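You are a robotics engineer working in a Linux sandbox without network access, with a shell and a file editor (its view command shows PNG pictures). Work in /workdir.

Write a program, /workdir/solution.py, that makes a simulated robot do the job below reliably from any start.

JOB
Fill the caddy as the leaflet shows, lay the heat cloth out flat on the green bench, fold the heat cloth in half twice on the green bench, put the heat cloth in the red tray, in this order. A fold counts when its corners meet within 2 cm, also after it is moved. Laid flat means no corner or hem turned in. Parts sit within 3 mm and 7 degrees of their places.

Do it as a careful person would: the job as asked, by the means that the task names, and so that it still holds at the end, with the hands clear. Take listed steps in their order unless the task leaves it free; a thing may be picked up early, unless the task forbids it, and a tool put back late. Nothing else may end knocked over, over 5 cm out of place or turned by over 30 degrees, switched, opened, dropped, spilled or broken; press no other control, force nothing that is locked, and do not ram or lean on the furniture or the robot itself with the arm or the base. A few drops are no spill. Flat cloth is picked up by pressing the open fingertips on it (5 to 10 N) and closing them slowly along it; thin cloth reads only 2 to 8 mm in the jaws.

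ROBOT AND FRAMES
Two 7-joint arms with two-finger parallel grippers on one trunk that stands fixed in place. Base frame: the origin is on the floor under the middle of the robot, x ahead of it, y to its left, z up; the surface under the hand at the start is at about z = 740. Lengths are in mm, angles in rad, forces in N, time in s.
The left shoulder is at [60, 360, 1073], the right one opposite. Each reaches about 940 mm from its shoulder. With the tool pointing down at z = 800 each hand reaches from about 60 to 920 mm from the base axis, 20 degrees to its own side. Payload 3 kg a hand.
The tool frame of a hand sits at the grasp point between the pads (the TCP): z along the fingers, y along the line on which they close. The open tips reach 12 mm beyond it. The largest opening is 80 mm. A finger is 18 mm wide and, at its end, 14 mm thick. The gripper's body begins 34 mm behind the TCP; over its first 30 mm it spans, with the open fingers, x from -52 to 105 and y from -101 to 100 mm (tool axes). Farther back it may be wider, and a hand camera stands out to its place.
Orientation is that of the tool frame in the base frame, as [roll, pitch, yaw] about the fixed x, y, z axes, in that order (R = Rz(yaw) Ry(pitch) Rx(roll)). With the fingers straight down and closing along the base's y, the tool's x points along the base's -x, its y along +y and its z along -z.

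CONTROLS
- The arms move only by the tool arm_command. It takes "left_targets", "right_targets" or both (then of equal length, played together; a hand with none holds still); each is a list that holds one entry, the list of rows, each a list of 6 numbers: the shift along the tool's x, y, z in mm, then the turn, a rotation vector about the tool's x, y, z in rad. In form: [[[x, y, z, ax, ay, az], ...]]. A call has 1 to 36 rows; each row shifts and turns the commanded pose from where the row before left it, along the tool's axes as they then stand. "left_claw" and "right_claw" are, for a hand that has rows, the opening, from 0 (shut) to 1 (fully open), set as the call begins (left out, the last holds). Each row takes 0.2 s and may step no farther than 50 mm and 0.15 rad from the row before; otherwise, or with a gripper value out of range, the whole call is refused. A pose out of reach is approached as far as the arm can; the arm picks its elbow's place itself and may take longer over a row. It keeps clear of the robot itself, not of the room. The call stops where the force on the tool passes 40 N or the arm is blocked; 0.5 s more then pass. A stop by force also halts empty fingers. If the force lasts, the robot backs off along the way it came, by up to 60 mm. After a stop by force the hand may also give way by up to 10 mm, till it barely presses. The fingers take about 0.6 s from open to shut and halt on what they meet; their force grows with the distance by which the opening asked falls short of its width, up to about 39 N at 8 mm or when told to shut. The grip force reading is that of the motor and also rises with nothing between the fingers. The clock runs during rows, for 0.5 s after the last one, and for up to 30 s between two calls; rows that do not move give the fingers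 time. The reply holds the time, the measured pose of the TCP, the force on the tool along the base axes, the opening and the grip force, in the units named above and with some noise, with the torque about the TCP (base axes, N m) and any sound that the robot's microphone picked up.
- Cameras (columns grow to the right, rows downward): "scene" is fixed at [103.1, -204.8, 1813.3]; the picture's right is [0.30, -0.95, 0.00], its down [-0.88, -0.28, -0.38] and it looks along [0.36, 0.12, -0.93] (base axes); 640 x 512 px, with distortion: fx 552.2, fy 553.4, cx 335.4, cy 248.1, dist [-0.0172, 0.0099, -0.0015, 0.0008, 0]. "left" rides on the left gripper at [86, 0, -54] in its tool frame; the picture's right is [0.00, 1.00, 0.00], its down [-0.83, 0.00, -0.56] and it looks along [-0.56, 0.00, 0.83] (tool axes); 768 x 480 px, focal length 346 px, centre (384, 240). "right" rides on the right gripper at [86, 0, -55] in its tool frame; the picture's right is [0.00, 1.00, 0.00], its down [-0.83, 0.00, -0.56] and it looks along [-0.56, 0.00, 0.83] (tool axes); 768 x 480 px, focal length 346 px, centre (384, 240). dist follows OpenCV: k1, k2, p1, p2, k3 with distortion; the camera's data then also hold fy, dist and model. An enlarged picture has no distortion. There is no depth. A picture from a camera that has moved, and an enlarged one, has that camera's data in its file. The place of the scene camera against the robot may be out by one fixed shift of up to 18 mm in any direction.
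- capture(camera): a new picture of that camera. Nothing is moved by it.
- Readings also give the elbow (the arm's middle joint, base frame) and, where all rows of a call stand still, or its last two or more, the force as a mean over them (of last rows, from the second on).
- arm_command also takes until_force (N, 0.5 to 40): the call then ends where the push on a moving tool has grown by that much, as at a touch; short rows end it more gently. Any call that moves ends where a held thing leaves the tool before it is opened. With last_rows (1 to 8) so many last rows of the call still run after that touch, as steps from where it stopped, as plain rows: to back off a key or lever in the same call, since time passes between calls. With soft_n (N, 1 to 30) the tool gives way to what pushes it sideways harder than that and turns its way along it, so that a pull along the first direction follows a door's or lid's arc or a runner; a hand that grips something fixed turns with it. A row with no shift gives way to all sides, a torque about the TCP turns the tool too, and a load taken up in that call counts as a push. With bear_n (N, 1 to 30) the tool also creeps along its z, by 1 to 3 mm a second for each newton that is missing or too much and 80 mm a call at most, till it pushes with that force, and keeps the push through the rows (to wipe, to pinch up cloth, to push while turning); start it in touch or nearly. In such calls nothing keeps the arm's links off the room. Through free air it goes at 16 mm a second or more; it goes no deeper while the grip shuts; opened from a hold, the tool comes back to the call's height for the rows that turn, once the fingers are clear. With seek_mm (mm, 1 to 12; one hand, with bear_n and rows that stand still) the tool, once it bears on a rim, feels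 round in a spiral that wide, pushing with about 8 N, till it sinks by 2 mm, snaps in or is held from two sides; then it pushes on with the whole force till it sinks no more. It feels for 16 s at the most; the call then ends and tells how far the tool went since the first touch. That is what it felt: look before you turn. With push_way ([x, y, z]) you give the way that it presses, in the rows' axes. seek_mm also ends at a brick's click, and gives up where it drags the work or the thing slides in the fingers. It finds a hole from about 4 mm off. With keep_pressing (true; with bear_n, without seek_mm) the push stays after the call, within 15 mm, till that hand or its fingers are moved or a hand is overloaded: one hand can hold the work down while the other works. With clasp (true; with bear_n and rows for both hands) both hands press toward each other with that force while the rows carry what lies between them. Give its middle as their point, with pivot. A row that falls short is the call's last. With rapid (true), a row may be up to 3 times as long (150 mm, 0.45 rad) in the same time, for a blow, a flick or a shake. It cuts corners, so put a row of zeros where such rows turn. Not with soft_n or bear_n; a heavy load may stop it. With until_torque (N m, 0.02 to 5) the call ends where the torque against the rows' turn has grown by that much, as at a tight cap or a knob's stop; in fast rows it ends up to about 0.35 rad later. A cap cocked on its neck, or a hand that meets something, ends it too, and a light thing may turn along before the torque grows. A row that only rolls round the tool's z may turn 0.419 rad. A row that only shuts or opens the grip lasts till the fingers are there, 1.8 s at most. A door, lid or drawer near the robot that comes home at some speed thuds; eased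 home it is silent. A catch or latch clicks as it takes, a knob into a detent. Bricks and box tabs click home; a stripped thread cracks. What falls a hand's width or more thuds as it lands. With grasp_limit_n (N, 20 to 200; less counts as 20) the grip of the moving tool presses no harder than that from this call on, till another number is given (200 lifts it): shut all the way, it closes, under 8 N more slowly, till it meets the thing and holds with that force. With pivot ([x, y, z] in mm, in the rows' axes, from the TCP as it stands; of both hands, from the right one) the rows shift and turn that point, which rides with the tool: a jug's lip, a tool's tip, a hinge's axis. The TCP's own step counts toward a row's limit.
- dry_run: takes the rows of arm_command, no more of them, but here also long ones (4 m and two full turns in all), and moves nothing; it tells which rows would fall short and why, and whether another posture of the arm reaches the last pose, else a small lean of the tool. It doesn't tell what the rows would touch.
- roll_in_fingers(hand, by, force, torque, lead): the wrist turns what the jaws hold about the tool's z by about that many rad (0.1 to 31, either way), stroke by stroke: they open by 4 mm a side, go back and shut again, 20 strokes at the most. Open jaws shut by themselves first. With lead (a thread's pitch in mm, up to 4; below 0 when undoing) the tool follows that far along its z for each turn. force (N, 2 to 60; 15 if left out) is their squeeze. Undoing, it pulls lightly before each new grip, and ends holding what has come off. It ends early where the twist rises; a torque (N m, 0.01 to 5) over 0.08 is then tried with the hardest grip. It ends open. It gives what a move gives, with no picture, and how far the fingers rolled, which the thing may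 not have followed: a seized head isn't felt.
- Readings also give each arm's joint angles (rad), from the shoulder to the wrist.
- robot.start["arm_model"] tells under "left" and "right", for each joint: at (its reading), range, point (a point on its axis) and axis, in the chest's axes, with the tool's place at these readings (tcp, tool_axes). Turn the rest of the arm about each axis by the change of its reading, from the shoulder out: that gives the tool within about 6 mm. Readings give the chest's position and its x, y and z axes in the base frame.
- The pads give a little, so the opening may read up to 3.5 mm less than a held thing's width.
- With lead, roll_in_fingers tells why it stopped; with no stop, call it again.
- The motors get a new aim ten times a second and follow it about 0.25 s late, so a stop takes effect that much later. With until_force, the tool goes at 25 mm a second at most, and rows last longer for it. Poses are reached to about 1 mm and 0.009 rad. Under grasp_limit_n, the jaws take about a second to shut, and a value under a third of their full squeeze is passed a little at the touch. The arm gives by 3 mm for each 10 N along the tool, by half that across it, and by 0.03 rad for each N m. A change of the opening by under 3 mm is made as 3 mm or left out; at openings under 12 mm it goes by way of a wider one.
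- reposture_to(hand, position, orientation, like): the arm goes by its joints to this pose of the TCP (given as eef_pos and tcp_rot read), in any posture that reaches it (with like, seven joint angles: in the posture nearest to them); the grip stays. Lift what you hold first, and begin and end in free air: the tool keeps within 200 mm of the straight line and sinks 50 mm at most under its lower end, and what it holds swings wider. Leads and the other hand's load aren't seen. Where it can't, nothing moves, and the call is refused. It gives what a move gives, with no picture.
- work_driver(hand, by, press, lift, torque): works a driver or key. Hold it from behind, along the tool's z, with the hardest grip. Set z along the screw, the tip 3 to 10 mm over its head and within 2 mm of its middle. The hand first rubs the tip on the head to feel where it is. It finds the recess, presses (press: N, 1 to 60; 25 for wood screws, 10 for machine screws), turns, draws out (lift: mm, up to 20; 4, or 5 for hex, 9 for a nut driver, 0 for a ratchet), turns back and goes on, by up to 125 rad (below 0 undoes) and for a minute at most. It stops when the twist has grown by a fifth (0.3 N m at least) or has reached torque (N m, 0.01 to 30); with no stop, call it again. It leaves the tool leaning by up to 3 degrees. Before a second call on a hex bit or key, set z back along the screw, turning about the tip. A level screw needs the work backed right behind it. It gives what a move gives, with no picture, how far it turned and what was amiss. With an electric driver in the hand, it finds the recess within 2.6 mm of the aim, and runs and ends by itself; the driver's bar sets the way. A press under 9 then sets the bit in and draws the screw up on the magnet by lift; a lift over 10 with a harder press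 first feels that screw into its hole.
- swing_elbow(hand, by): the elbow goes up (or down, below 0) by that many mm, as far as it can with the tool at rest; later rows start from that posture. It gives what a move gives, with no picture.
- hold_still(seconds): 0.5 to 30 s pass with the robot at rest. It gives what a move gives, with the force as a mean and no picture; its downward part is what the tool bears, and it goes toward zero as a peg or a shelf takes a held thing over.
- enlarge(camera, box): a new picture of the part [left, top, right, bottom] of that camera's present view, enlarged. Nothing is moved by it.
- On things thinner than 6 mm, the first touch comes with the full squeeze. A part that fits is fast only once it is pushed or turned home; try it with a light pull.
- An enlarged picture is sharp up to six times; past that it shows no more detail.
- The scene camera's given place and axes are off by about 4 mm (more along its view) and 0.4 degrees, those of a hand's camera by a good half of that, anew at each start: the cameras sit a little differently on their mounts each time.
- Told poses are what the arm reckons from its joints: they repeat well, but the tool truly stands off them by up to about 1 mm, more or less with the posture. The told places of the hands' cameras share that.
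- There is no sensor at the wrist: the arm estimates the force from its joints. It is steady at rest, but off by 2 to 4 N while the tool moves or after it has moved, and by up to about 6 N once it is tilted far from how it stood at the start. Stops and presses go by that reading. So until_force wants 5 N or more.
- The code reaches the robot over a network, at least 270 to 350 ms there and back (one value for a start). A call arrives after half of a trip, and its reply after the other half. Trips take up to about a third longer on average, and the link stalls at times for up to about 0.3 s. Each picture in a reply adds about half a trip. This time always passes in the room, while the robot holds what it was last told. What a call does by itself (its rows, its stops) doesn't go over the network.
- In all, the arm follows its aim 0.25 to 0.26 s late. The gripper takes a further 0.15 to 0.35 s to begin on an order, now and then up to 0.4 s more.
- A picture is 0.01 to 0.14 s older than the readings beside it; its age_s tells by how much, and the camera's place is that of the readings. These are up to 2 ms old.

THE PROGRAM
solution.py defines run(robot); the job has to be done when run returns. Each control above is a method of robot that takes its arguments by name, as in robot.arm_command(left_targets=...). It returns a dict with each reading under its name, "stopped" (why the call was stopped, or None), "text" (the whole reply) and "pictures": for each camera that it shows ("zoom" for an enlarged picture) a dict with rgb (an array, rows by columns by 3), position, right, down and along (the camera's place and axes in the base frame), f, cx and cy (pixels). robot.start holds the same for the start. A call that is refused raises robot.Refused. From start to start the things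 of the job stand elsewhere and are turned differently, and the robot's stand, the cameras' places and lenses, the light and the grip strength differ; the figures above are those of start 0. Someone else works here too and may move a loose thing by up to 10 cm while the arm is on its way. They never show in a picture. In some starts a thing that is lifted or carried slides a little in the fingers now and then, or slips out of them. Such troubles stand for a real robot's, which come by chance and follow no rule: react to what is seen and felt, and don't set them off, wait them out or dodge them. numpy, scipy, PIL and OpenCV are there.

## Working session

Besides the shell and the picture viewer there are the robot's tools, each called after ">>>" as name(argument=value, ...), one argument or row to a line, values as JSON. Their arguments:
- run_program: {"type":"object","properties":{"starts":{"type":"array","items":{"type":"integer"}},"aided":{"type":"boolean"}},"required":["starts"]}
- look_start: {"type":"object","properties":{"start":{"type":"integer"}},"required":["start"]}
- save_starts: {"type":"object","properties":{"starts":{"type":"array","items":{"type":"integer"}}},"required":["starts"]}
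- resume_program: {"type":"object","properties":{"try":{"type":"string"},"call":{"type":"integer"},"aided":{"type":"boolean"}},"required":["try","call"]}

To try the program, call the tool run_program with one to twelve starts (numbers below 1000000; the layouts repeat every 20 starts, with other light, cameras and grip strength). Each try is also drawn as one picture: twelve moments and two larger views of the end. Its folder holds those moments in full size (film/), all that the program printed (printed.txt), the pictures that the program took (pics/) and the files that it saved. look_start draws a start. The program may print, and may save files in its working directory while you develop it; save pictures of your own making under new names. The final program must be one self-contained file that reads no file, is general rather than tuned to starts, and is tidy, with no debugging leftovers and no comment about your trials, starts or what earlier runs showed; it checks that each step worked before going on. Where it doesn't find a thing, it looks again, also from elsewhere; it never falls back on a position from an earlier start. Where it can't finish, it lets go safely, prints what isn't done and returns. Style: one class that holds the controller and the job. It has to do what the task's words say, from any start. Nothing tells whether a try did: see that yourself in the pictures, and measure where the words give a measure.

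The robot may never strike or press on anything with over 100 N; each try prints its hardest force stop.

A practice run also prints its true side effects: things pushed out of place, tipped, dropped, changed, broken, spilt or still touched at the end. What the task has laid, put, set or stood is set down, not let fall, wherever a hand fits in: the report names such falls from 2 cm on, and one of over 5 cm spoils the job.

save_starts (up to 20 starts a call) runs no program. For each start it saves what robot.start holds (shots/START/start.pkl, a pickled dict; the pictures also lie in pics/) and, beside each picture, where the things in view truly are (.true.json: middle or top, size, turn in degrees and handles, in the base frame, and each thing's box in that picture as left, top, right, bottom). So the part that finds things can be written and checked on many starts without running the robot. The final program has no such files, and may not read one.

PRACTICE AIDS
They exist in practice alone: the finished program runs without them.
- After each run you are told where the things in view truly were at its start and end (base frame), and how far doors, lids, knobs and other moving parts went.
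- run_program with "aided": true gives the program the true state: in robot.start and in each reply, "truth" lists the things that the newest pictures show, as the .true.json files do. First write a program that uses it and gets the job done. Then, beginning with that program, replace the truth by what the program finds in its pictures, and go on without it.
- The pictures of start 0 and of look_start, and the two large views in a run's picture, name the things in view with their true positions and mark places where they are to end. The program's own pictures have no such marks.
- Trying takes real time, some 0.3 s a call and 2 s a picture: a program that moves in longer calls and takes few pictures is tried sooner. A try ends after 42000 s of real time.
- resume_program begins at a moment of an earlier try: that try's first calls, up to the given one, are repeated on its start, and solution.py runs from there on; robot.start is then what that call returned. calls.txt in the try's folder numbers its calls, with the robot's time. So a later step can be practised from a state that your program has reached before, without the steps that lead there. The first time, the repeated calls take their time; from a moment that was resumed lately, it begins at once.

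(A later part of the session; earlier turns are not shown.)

```bash
cd /workdir && cat src/40_control.py src/50_caddy.py; cat dev/hooks.py dev/run_caddy.py dev/V.py
```

```text
class Unfinished(Exception):
    """A step of the job could not be done."""


class Job:
    """The controller of both arms, and the job that it does with them."""

    def __init__(self, robot):
        self.robot = robot
        self.readings = robot.hold_still(seconds=0.5)
        self.cameras = {hand: self.camera_on(hand) for hand in SHOULDERS}
        self.bench = self.leaflet = self.tray = self.caddy = self.covered = None
        self.loose = []    # parts that stand on the bench
        self.seated = []   # parts that stand in the caddy

    # ------------------------------------------------------------ moving

    def pose(self, hand):
        """The tool's pose, with its yaw counted on through the turns that the wrist has made."""
        turn = Rotation.from_euler('xyz', self.readings[hand + '_tcp_rot']) * DOWN.inv()
        pose = np.r_[self.readings[hand + '_eef_pos'], turn.as_euler('ZYX', degrees=True)]
        twist = np.degrees(self.readings[hand + '_joint angles'][6]) * (1 if hand == 'left' else -1)
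        rough = bearing(wrist_offset(hand, pose)) + twist
        pose[3] = rough + wrap(pose[3] - rough)
        return pose

    def width(self, hand):
        return self.readings[hand + '_gripper_width']

    def force(self, hand):
        return np.array(self.readings[hand + '_wrist_force'])

    def steps(self, paths, step):
        """The hands' common way through their paths, as poses by row and hand. All end together."""
        ways = [np.vstack([self.pose(hand), path]) for hand, path in paths.items()]
        corners = np.stack([np.pad(way, ((max(map(len, ways)) - len(way), 0), (0, 0)), 'edge') for way in ways], 1)
        poses = [corners[0]]
        for start, end in zip(corners, corners[1:]):
            turn = (orientation(start).inv() * orientation(start + (end - start) / 100)).magnitude() * 100
            count = max(norm(end[:, :3] - start[:, :3]).max() / step, turn.max() / 0.14, 0.5)
            poses.extend(np.linspace(start, end, int(np.ceil(count)) + 1)[1:])
        return np.array(poses)

    def move(self, paths, step=48.0, opening=None, rest=0, **options):
        """Lead each hand through its pose or list of poses. False if stopped or left short."""
        poses = self.steps(paths, step)
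        poses = np.concatenate([poses] + [poses[-1:]] * rest)
        for first in range(0, len(poses) - 1, 36):
            command = dict(options)
            for index, hand in enumerate(paths):
                command[hand + '_targets'] = [rows_between(poses[first:first + 37, index])]
                if opening is not None:
                    command[hand + '_claw'] = (opening[hand] if isinstance(opening, dict) else opening) / 80
            self.readings = self.robot.arm_command(**command)
            goals = poses[first:first + 37][-1]
            missed = max(norm(self.pose(hand)[:3] - goal[:3]) for hand, goal in zip(paths, goals))
            if self.readings['stopped'] or missed > 12:
                return False
        return True

    def grip(self, hands, opening, rows=1, **options):
        """Set the opening of hands that stand still."""
        for hand in hands:
            options.update({hand + '_targets': [[[0.0] * 6] * rows], hand + '_claw': opening / 80})
        self.readings = self.robot.arm_command(**options)

    def can_follow(self, paths):
        """Whether the arms can go along these paths from where they are."""
        poses = self.steps(paths, 48.0)
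        poses = poses[np.unique(np.linspace(0, len(poses) - 1, 37).astype(int))]
        rows = {hand + '_targets': [rows_between(poses[:, index])] for index, hand in enumerate(paths)}
        try:
            return 'every row is in reach' in self.robot.dry_run(**rows)['text']
        except self.robot.Refused:
            return False

    def way(self, hand, start, goal, height):
        """Poses that lead up to a height at least, across within reach, and down to a goal."""
        def slow_climb(pose, top):  # among the things on the bench the rows are short
            return [raised(pose, level) for level in np.arange(pose[2] + 22, min(top - 10, 930), 22)]

        ends = raised([start, goal], 0)
        ends[:, 2] = np.maximum([start[2], goal[2]], height)
        count = 2 + int(max(norm(ends[1, :3] - ends[0, :3]) / 44, np.abs(ends[1, 3:] - ends[0, 3:]).sum() / 7.8))
        level = within_reach(hand, np.linspace(*ends, count))
        if self.leaflet is not None and height < LEAFLET_TOP + 40:
            if clearance(level, 60, leaflet_points(self.leaflet)).min() < 15:
                return self.way(hand, start, goal, height + 30)
        return np.vstack(slow_climb(start, ends[0, 2]) + [level] + slow_climb(goal, ends[1, 2])[::-1] + [goal])

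    def travel(self, hand, goal, height, opening=None):
        """Go to a pose over the top of things, and come to rest there."""
        return self.move({hand: self.way(hand, self.pose(hand), goal, height)}, opening=opening, rest=1)

    def reach(self, hand, goal, height, opening=None):
        """Travel with an empty hand; where the arm jams, give it its usual posture and try again."""
        if not self.travel(hand, goal, height, opening):
            self.reset_posture(hand)
            if not self.travel(hand, goal, height, opening):
                raise Unfinished(f'the {hand} hand cannot get to {np.round(goal[:3])}')

    def reset_posture(self, hand):
        self.move({hand: within_reach(hand, raised([self.pose(hand)], max(self.pose(hand)[2], 1090)))})
        home = tool_pose(SHOULDERS[hand] + (400, 0, 0), 1120)
        with suppress(self.robot.Refused):
            self.readings = self.robot.reposture_to(
                hand=hand, position=home[:3].tolist(), orientation=orientation(home).as_euler('xyz').tolist(),
                like=[0.1, 0.0, 0.1, 2.2, 0.0, 1.0, 0.2])

    # ------------------------------------------------------------ looking

    def tool(self, hand):
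        return self.pose(hand)[:3], orientation(self.pose(hand))

    def camera_on(self, hand):
        """How a hand's camera sits on its tool."""
        view = make_view(self.robot.capture(camera=hand)['pictures'][hand], self.tool(hand), self.width(hand))
        tcp, turn = self.tool(hand)
        return Record(offset=turn.inv().apply(view.position - tcp), axes=turn.inv().as_matrix() @ view.axes,
                      focal=view.focal, centre=view.centre, size=np.array(view.rgb.shape[1::-1]),
                      error=np.zeros(6), cast=None)

    def look(self, hand, target=None, half=0.0):
        """A view of a hand's camera: all of it, or enlarged to a half width around a target."""
        camera, (tcp, turn) = self.cameras[hand], self.tool(hand)
        if target is None:
            picture = self.robot.capture(camera=hand)['pictures'][hand]
        else:
            local = (turn.inv().apply(target - tcp) - camera.offset) @ camera.axes
            size = np.minimum(camera.size * half * camera.focal / local[2] / camera.size[1], camera.size / 2)
            middle = np.clip(camera.centre + camera.focal * local[:2] / local[2], size, camera.size - size)
            frame = np.r_[middle - size, middle + size].round().astype(int).tolist()
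            picture = self.robot.enlarge(camera=hand, box=frame)['pictures']['zoom']
        view = make_view(picture, (tcp, turn), self.width(hand))
        view.cast = camera.cast
        mount(view, camera.error)
        return view

    def look_from(self, place, height, pitch=34.0, yaw=0.0, target=None, half=0.0):
        """A view with the left camera at a place; a pitch of 34 makes it look straight down."""
        pose = pose_with(self.cameras['left'].offset, at(place, height), tool_pose(place, 0, yaw, pitch))
        self.reach('left', within_reach('left', pose[None])[0], min(pose[2], 1060), opening=80)
        return self.look('left', target, half)

    def park_right(self):
        if norm(self.pose('right')[:3] - PARKED[:3]) > 20:
            self.reach('right', PARKED, 1000, opening=80)

    def obstacles(self, but=None):
        """Points on all that stands on the bench."""
        return np.vstack([caddy_points(self.caddy), leaflet_points(self.leaflet), tray_points(self.tray)]
                         + [part_points(part.name, part.pose) for part in self.loose if part is not but]
                         + [part_points(part.name, self.hole_pose(part.hole), HOLE_FLOOR) for part in self.seated])

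    # ------------------------------------------------------------ filling the caddy

    def survey(self, shift=0.0):
        """Views of the whole work area, with the bench, the leaflet, the tray and the caddy found in them."""
        self.park_right()
        views = [self.look_from((x - shift / 2, y + shift), 1230, pitch) for x, y, pitch in (
            (450, -20, 34), (450, 250, 34), (450, 520, 34), (570, 540, 15), (570, 300, 15), (570, 60, 15))]
        self.cameras['left'].cast = colour_cast(views)
        for view in views:
            view.cast = self.cameras['left'].cast
        self.bench = find_bench(views)
        self.leaflet = find_leaflet(views, self.bench)
        self.tray = find_tray(views, self.bench)
        self.caddy, _ = find_caddy(views, self.bench, (220, -250), (900, 720))
        cells = grid((200, -300), (900, 700), 10).reshape(-1, 2)
        self.covered = cells[blend(views, 'bench', at(cells, BENCH))[0] < 0.3]
        return views

    def calibrate_camera(self):
        """Use the caddy as a target, to learn how the left camera truly sits on its mount."""
        views = []
        for yaw, side, height in ((0, -90, 1040), (0, 50, 930), (-90, 0, 930), (-180, 0, 930)):
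            self.reach('left', tool_pose(placed((-25, side), (*self.caddy[:2], yaw)), height, yaw), 930, opening=80)
            views.append(self.look('left', at(self.caddy, CADDY_TOP), 90))
        fit = calibrate(views, self.caddy)
        if fit is None:
            return None
        self.cameras['left'].error, self.caddy = fit
        return dot_colours(views, self.caddy)

    def room_at(self, cells):
        """How far places are from the caddy, the leaflet and the tray."""
        return np.min([gap(box(self.caddy, np.negative(CADDY_HALF), CADDY_HALF), cells),
                       gap(box(self.leaflet, (0, -210), (193, 210)), cells),
                       gap(box(self.tray, (-115, -115), (115, 115)), cells)], 0)

    def find_loose(self, views, names):
        """Find the named parts where they stand on the bench."""
        cells = grid((200, -400), (900, 720), 2.5).reshape(-1, 2)
        cells = cells[(gap(self.bench, cells) < 0) & (self.room_at(cells) > 8)]
        for view in views:
            mount(view, self.cameras['left'].error)
        self.loose = [Record(name=name, pose=pose, sure=score > 0.5) for name in dict.fromkeys(names)
                      for pose, score in find_parts(views, name, cells, names.count(name)) if score > 0.28]

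    def hole_pose(self, hole):
        return np.append(placed(hole, self.caddy), self.caddy[2])

    def fill_caddy(self):
        """Tubes by the dots at their holes, then the candles, the block and the glue."""
        for shift in (0, 50, -50):
            views = self.survey(shift)
            colours = self.calibrate_camera()
            if colours:
                break
        else:
            raise Unfinished('the caddy was not found')
        places = dict(zip(colours, TUBE_HOLES))
        waiting = [Record(name=name, hole=hole, step=step, failures=0) for name, hole, step in zip(
            TUBE_COLOURS + ('candle', 'candle', 'block', 'glue'),
            [places[colour] for colour in TUBE_COLOURS] + CANDLE_HOLES + [BLOCK_HOLE, GLUE_HOLE],
            (1, 1, 1, 1, 2, 2, 3, 4))]
        self.find_loose(views, [slot.name for slot in waiting])
        while waiting:
            slot = min(waiting, key=lambda slot: (slot.step, slot.failures // 3))
            if self.seat_part(slot):
                waiting.remove(slot)
                self.seated.append(slot)
                waiting = waiting or self.empty_slots()
                if len(self.loose) >= len(waiting):
                    continue
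            slot.failures += 1
            if slot.failures > 8:
                raise Unfinished(f'the {slot.name} part could not be put in the caddy')
            views = self.survey(40 * (slot.failures % 3 - 1))
            self.find_loose(views, [slot.name for slot in waiting])
            if slot in waiting and not any(part.sure for part in self.loose if part.name == slot.name):
                self.right_part(views, slot.name)

    def empty_slots(self):
        """Look down on the caddy, and give back the slots in which no part shows."""
        self.loose, empty = [], self.seated
        for shift in ((0, 0), (-50, 40), (-50, -40)):
            views = [self.look_from(self.caddy[:2] + shift, 1200, target=at(self.caddy, CADDY_TOP + 50), half=110)]
            empty = [slot for slot in empty if top_shows(views, slot.name, self.hole_pose(slot.hole), HOLE_FLOOR) < 0.3]
            if not empty:
                break
        self.seated = [slot for slot in self.seated if slot not in empty]
        return empty

    def seat_part(self, slot):
        """Take a part to its hole, by way of a free spot on the bench if one grip will not do."""
        parts = [part for part in self.loose if part.name == slot.name]
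        if not parts:
            return False
        part = max(parts, key=lambda part: (
            part.sure, clearance(tool_pose(part.pose, 810), 30, self.obstacles(part))[0]))
        plan = self.plan_transfer(part, self.hole_pose(slot.hole), HOLE_FLOOR)
        if plan is None and self.move_aside(part):
            plan = self.plan_transfer(part, self.hole_pose(slot.hole), HOLE_FLOOR)
        if not (plan and self.pick_part(part, plan)):
            return False
        if self.insert_part(part, plan, slot.hole):
            return True
        if self.holds(part):
            self.set_down(part, plan.place[4])
        return False

    def free_spot(self):
        """A pose on the bench, in easy reach and clear of everything, turned as the caddy is."""
        cells = grid((250, -200), (750, 700), 20).reshape(-1, 2)
        cells = cells[np.abs(norm(cells - SHOULDERS['left'][:2]) - 480) < 100]
        room = np.minimum(KDTree(np.vstack([self.obstacles()[:, :2], self.covered])).query(cells)[0],
                          -gap(self.bench, cells))
        return np.append(cells[(np.minimum(room, 140) - 0.05 * norm(cells - self.caddy[:2])).argmax()], self.caddy[2])

    def plan_transfer(self, part, goal, floor):
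        """The best way to take a part to a goal that the arm can follow, or None."""
        for plan in plan_transfers(part.name, part.pose, goal, floor, self.obstacles(part)):
            path = np.vstack([self.way('left', self.pose('left'), plan.pick, 930),
                              self.way('left', plan.pick, plan.place, plan.carry)])
            if self.can_follow({'left': path}):
                return plan
        return None

    def move_aside(self, part):
        """Stand a part on a free spot."""
        plan = self.plan_transfer(part, self.free_spot(), BENCH)
        return bool(plan) and self.pick_part(part, plan) and self.set_down(part, plan.place[4])

    def pick_part(self, part, plan):
        """Look closely at a standing part and grip it."""
        kind = PARTS[part.name]
        above = raised(plan.pick, max(895, BENCH + kind.height + 65))
        for stand in (above, within_reach('left', above[None] + (0, 0, 30, np.sign(-40 - above[3]) * 50, 0, 0))[0]):
            self.reach('left', stand, 930, 2 * kind.radius + 14)
            pose, sure = fit_part(self.look('left', at(part.pose, BENCH + kind.height / 2), 70), part.name, part.pose)
            self.note('fit', part.name, pose, sure)
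            if sure > 0.52:
                yaw = plan.pick[3] + (wrap(pose[2] - plan.pick[3], 90) if kind.square else 0)
                grip = tool_pose(pose[:2] + heading(yaw) * plan.shift, plan.pick[2], yaw, plan.pick[4])
                return self.move({'left': raised(grip, above[2] - 10)}) and self.take(part, grip, at(pose, BENCH))
        return False

    def take(self, part, grip, foot):
        """Come down on a part and grip it. Notes where its foot then is in the tool's frame."""
        opening = self.width('left')
        if not self.move({'left': grip}, step=22, rest=1):
            return False
        self.grip(['left'], 0)
        if not self.holds(part):
            self.grip(['left'], opening)
            return False
        tcp, turn = self.tool('left')
        part.foot = turn.inv().apply(foot - tcp) * (1, 0, 1)
        self.loose = [other for other in self.loose if other is not part]
        return True

    def holds(self, part):
        return abs(self.width('left') - 2 * PARTS[part.name].radius + 1) < 3

    def foot(self, part):
        """Where the foot of the held part is."""
        tcp, turn = self.tool('left')
        return tcp + turn.apply(part.foot)

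    def carry(self, part, place, height, pose):
        """Bring the held part over a place. False if it is no longer in the fingers."""
        goal = pose_with(part.foot, at(place, height), pose)
        self.travel('left', goal, goal[2] - height + CARRY)
        return self.holds(part)

    def lower(self, part, place, height, pose):
        """Lower the foot of the held part toward a place and height, till it touches."""
        self.move({'left': pose_with(part.foot, at(place, height), pose)}, step=5, until_force=6)
        self.note('depth', self.foot(part)[2], self.force('left'), self.width('left'))

    def let_go(self):
        self.grip(['left'], self.width('left') + 5)
        self.move({'left': raised(self.pose('left'), 930)}, step=22)

    def set_down(self, part, pitch, upright=True):
        """Put the held part on a free spot of the bench, with the hand at a pitch."""
        spot, now = self.free_spot(), self.pose('left')
        height = pose_with(part.foot, at(spot, BENCH), tool_pose(spot, 0, 0, pitch))[2]
        poses, room, cost = grip_options(part.name, spot, height, pitch, 0, 40, self.obstacles())
        cost = cost - np.minimum(room, 30) + 0.01 * np.abs(poses[:, 3] - (now[3] if upright else -40))
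        for pose in poses[np.argsort(cost)[:np.sum(room > 8)]][::1 if PARTS[part.name].square else 4]:
            if self.can_follow({'left': self.way('left', now, pose, height - BENCH + CARRY)}):
                break
        else:
            raise Unfinished(f'there is no place to set the {part.name} part down')
        if not self.carry(part, spot, BENCH + 30, pose):
            return False
        self.lower(part, spot, BENCH - 10, pose)
        part.pose, part.sure = np.append(self.foot(part)[:2], spot[2]), True
        self.let_go()
        if upright:
            self.loose.append(part)
        return True

    def right_part(self, views, name):
        """Look for a part that lies on the bench, and stand it up."""
        doubtful = [part for part in self.loose if part.name == name]
        self.loose = [part for part in self.loose if part.name != name]
        cells = grid((200, -250), (900, 720), 3)
        allowed = (gap(self.bench, cells) < 10) & (self.room_at(cells) > 3) & ~heap(views, cells)
        for part in self.loose:
            allowed &= (norm(cells - part.pose[:2]) > 25) | (not part.sure)
        for _ in range(3):
            part = Record(name=name, pose=find_lying(views, name, cells, allowed)[0])
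            allowed &= norm(cells - part.pose[:2]) > 45
            for _ in range(3):
                part.pose = self.inspect_lying(name, part.pose)
                if part.pose is None:
                    break
                if self.handle_lying(part):
                    return
        self.loose += doubtful

    def inspect_lying(self, name, rough):
        """The pose of a lying part from close above, or None if it is not there."""
        yaw = bearing(rough[:2] - SHOULDERS['left'][:2])
        view = self.look_from(rough, 1100, yaw=yaw, target=at(rough, BENCH), half=110)
        cells = grid(rough[:2] - 100, rough[:2] + 100, 1.5)
        pose, score = find_lying([view], name, cells, (self.room_at(cells) > 3) & ~heap([view], cells))
        self.note('lying', name, pose, score)
        return top_forward(view, name, pose) if score > 0.45 else None

    def handle_lying(self, part):
        """Stand a lying part up (then True), or else make room around it."""
        for plan in plan_rightings(part.name, part.pose, self.obstacles()):
            if self.can_follow({'left': self.way('left', self.pose('left'), plan.pick, 960)}):
                self.note('righting', plan)
                self.reach('left', raised(plan.pick, 900), 960, 2 * PARTS[part.name].radius + 16)
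                return (self.take(part, plan.pick, plan.foot) and self.set_down(part, plan.pitch, plan.upright)
                        and plan.upright)
        near = [other for other in self.loose if norm(other.pose[:2] - part.pose[:2]) < 150]
        if near:
            self.move_aside(min(near, key=lambda other: norm(other.pose[:2] - part.pose[:2])))
        return False

    def refit_caddy(self, part):
        """Measure the caddy again, with a part in the hand. False if it was not where it had been."""
        def view_of(half):
            view = self.look('left', at(self.caddy, CADDY_TOP), half)
            hide(view, self.foot(part) + list(product((-17, 17), (-17, 17), (-15, PARTS[part.name].height))))
            return view

        view = view_of(100)
        for slot in self.seated:
            hide(view, part_points(slot.name, self.hole_pose(slot.hole), HOLE_FLOOR))
        pose, share = fit_outline([view], caddy_outline, self.caddy, (6, 4, 2, 1.2), True)
        self.note('caddy', pose - self.caddy, share)
        if share > 0.55:
            self.caddy = pose
            return True
        self.move({'left': within_reach('left', raised([self.pose('left')], 1120))}, rest=1)
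        self.caddy, _ = find_caddy([view_of(500)], self.bench, self.caddy[:2] - 240, self.caddy[:2] + 240)
        return False

    def insert_part(self, part, plan, hole):
        """Carry the held part over its hole, aim, and lower it till it stands in it."""
        planned = self.caddy[2]
        for _ in range(3):
            back = heading(plan.place[3]) * min(plan.place[4], 0) * 4  # keeps the caddy in view
            if not self.carry(part, self.hole_pose(hole)[:2] + back, CARRY, plan.place):
                return False
            if self.refit_caddy(part):
                break
        else:
            return False
        pose = plan.place + (0, 0, 0, wrap(self.caddy[2] - planned), 0, 0)
        place = self.hole_pose(hole)
        if not (self.move({'left': [pose_with(part.foot, at(place, height), pose)
                                    for height in (CARRY, CADDY_TOP + 30)]}, step=22)
                and self.move({'left': pose_with(part.foot, at(place, CADDY_TOP + 18), pose)}, step=6, rest=1)):
            return False
        for seek in (3, 6, 0):
            self.lower(part, place, HOLE_FLOOR + (plan.drop or -5), pose)
            held = self.holds(part)
            if not held or self.foot(part)[2] < CADDY_TOP - 6:
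                self.let_go()
                return held or self.is_seated(part.name, hole)
            if seek:
                down = orientation(pose).inv().apply(-UP).tolist()
                self.grip(['left'], 0, rows=3, bear_n=8, seek_mm=seek, push_way=down)
                place = self.foot(part)
        return False

    def is_seated(self, name, hole):
        """Whether the hand's camera, from where it is, shows the part standing on the hole's floor."""
        pose = self.hole_pose(hole)
        view = self.look('left', at(pose, HOLE_FLOOR + PARTS[name].height / 2), 80)
        fit, sure = fit_part(view, name, pose, HOLE_FLOOR)
        self.note('seated', name, fit - pose, sure)
        return sure > 0.45 and norm(fit[:2] - pose[:2]) < 3


# ---- dev hooks (not in the final file)
import os, pickle, time, traceback
np.set_printoptions(precision=2, suppress=True, linewidth=200)
def _note(self, *a):
    with open('log.txt', 'a') as f: f.write(f"[{self.readings['t']:.0f}] " + ' '.join(str(np.round(x, 2) if isinstance(x, (float, np.floating)) else x) for x in a).replace('array', '').replace('np.float64', '') + '\n')
Job.note = _note
def _trace(name, show=lambda s, r, a: ''):
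    f = getattr(Job, name)
    def g(self, *a, **k):
        r = f(self, *a, **k); t = show(self, r, a)
        if t is not None: self.note(name, t)
        return r
    setattr(Job, name, g)
def _odd(s, r, a):
    extra = [l for l in s.readings['text'].split('\n') if not l.startswith(('t:', 'left_', 'right_', 'stops so far', 'chest', 'left joints', 'right joints'))]
    if r is False and 'as much as was asked' not in str(extra): return (extra, [(h, s.pose(h).round(), np.atleast_2d(a[0][h])[-1].round()) for h in a[0]])
_trace('move', _odd)
_trace('can_follow', lambda s, r, a: None if r else 'no')
_trace('reset_posture')
_look = Job.look
def _keep(self, hand, *a, **k):
    v = _look(self, hand, *a, **k); self.nv = getattr(self, 'nv', 0) + 1
    os.makedirs('views', exist_ok=True)
    pickle.dump(dict(png=cv2.imencode('.png', v.rgb.astype(np.uint8))[1], hand=hand, told=v.told, focal=v.focal, centre=v.centre, cast=v.cast, err=self.cameras[hand].error,
                     pose=self.pose(hand), poses={h: self.pose(h) for h in SHOULDERS}, width=self.width(hand), t=self.readings['t'], truth=getattr(self.robot, 'last_truth', None),
                     known={k: getattr(self, k, None) for k in ('caddy', 'leaflet', 'bench', 'tray')}), open(f'views/{self.nv:03d}.pkl', 'wb'))
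    return v
Job.look = _keep
class Spy:
    def __init__(s, robot): s.r = robot; s.last_truth = None; s.Refused = robot.Refused; s.start = robot.start
    def __getattr__(s, n):
        f = getattr(s.r, n)
        def g(**k):
            r = f(**k)
            if n in ('capture', 'enlarge') and r.get('truth') is not None: s.last_truth = r['truth']
            return r
        return g
_trace('plan_transfer', lambda s, r, a: f"{a[0].name} {a[0].pose} " + (f"pick {r.pick[3:5]} place {r.place[3]:.0f} g{r.carry-CARRY:.0f} s{r.shift} d{r.drop} room {np.array(r.room)}" if r else 'NONE'))
_trace('take', lambda s, r, a: f"{r} w{s.width('left')}")
_trace('insert_part', lambda s, r, a: None if r else 'FAILED')
_trace('set_down', lambda s, r, a: (r, a[0].pose))
_trace('survey'); _trace('calibrate_camera', lambda s, r, a: (r, s.cameras['left'].error, s.caddy)); _trace('find_loose', lambda s, r, a: [(p.name, p.pose.round(), p.sure) for p in s.loose])
def run(robot):
    job = Job(Spy(robot))
    try:
        job.fill_caddy()
    except Unfinished as e: print('UNFINISHED', e)
    job.note('end'); job.note(pickle.dumps({k: v for k, v in vars(job).items() if k not in ('robot', 'readings')}).hex()[:0])
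    pickle.dump({k: v for k, v in vars(job).items() if k not in ('robot', 'readings')}, open('state.pkl', 'wb'))
import sys,glob,pickle,time,os
sys.path.insert(0,'/workdir/dev')
for _f in sorted(glob.glob('/workdir/src/[123]*.py')): exec(open(_f).read())
np.set_printoptions(precision=2,suppress=True,linewidth=200)
def rundir(r): return sorted(glob.glob(f'/workdir/runs/{r}'))[-1] if glob.glob(f'/workdir/runs/{r}') else sorted(glob.glob(f'/workdir/runs/{r}*'))[-1]
def vload(r,n):
    d=pickle.load(open(f'{rundir(r)}/views/{n:03d}.pkl','rb')); p,A=d['told']
    v=make_view(dict(rgb=cv2.imdecode(d['png'],1),position=p,right=A[:,0],down=A[:,1],along=A[:,2],f=d['focal'],cx=d['centre'][0]+.5,cy=d['centre'][1]+.5),(d['pose'][:3],orientation(d['pose'])),d['width'])
    v.cast=d['cast']; mount(v,d['err']); v.d=d; v.n=n; return v
def nviews(r): return len(glob.glob(f'{rundir(r)}/views/*.pkl'))
def sheet(ims,cols,W,name='/workdir/v/m.png'):
    ims=[cv2.resize(np.clip(i,0,255).astype(np.uint8),(W,int(i.shape[0]*W/i.shape[1])),interpolation=cv2.INTER_AREA) for i in ims]; H=max(i.shape[0] for i in ims)
    M=np.zeros((H*((len(ims)+cols-1)//cols),W*cols,3),np.uint8)
    for k,i in enumerate(ims): M[k//cols*H:k//cols*H+i.shape[0],k%cols*W:(k%cols+1)*W]=i if i.ndim==3 else i[...,None]
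    cv2.imwrite(name,M[:,:,::-1])
def dots(im,px,col=(255,255,0),r=1):
    for p in np.reshape(px,(-1,2)): cv2.circle(im,(int(round(p[0])),int(round(p[1]))),r,col,-1)
    return im
def label(im,t,s=0.9):
    im=np.ascontiguousarray(np.clip(im,0,255).astype(np.uint8)); cv2.putText(im,str(t),(5,int(28*s)),0,s,(255,255,0),2); return im
if __name__=='__main__':
    r=sys.argv[1]; ns=eval(f'list(range(1,{nviews(r)}+1))[{sys.argv[2]}]') if ':' in sys.argv[2] else [int(a) for a in sys.argv[2:]]
    V=[vload(r,n) for n in ns]; sheet([label(v.rgb,f"{v.n} t{v.d['t']:.0f}") for v in V],int(os.environ.get('C',3)),int(os.environ.get('W',480)))
```

```bash
cd /workdir; cat dev/run_look.py dev/run_drop.py; ls runs | tail -40; ls runs/033_start0
```

```text
def run(robot):
    job = Job(Spy(robot))
    views = job.survey(); job.calibrate_camera()
    cells = grid((200, -400), (900, 300), 5); m = largest(heap(views, cells) & (job.room_at(cells) > 0) & (gap(job.bench, cells) < -10)); c = cells[m].mean(0)
    for d, z in (((60, -60), 1200), ((60, 60), 1200), ((-20, 0), 1200), ((30, -50), 1080), ((30, 50), 1080)):
        job.look_from('left', c + d, z); job.look('left', at(c, BENCH), 190)
    pickle.dump({k: v for k, v in vars(job).items() if k not in ('robot', 'readings')}, open('state.pkl', 'wb'))
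def run(robot):
    job = Job(Spy(robot)); rng = np.random.default_rng(len(os.getcwd()) + int(os.getcwd().split('start')[-1]))
    views = job.survey(); job.calibrate_camera(); job.find_loose(views, list(TUBE_COLOURS) + ['candle', 'candle', 'block', 'glue'])
    for name in ('red', 'black', 'green', 'blue', 'candle', 'block', 'glue'):
        part = [p for p in job.loose if p.name == name][0]
        plan = job.plan_transfer(part, part.pose, BENCH)
        if plan and job.pick_part(part, plan):
            job.move({'left': job.pose('left') + (0, 0, 45, 0, 0, 0)}, step=20)
            job.move({'left': job.pose('left') + (0, 0, 0, 0, rng.choice([-1, 1]) * 12, 0)})
            job.grip(['left'], 50, rows=3); job.move({'left': raised(job.pose('left'), 930)})
    job.note('dropped', job.nv); views = job.survey(); T = {}
    for n in range(job.nv - 5, job.nv + 1):
        for t in pickle.load(open(f'views/{n:03d}.pkl', 'rb'))['truth']:
            if t['name'].split()[-1] in ('tube', 'candle', 'block', 'bottle'): T[t['name'], tuple(np.round(t['centre'], -1))] = t
    for t in T.values():
        job.note(t)
        if t['tilt'] > 20 and t['centre'][2] > 700:
            c = np.array(t['centre']); yaw = bearing(c - SHOULDERS['left'])
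            pose = tool_pose(c, 1080, yaw, 34); pose[:3] -= orientation(pose).apply(job.cameras['left'].offset)
            job.travel('left', within_reach('left', pose[None])[0], 1000, 80); job.look('left', c, 110); job.note('closeup', job.nv, t['name'])
028_start30
028_start32
028_start34
028_start37
028_start39
029_start0
029_start3
030_start0
030_start3
031_start1
031_start11
031_start12
031_start13
031_start2
031_start3
031_start4
031_start5
031_start6
031_start7
031_start8
031_start9
032_start40
032_start41
032_start47
032_start56
033_start0
033_start10
033_start14
033_start15
033_start16
033_start17
033_start18
033_start19
033_start23
033_start3
033_start4
033_start6
034_start10
034_start16
034_start17
calls.txt
film
film.png
log.txt
pics
printed.txt
solution.py
state.pkl
views
```

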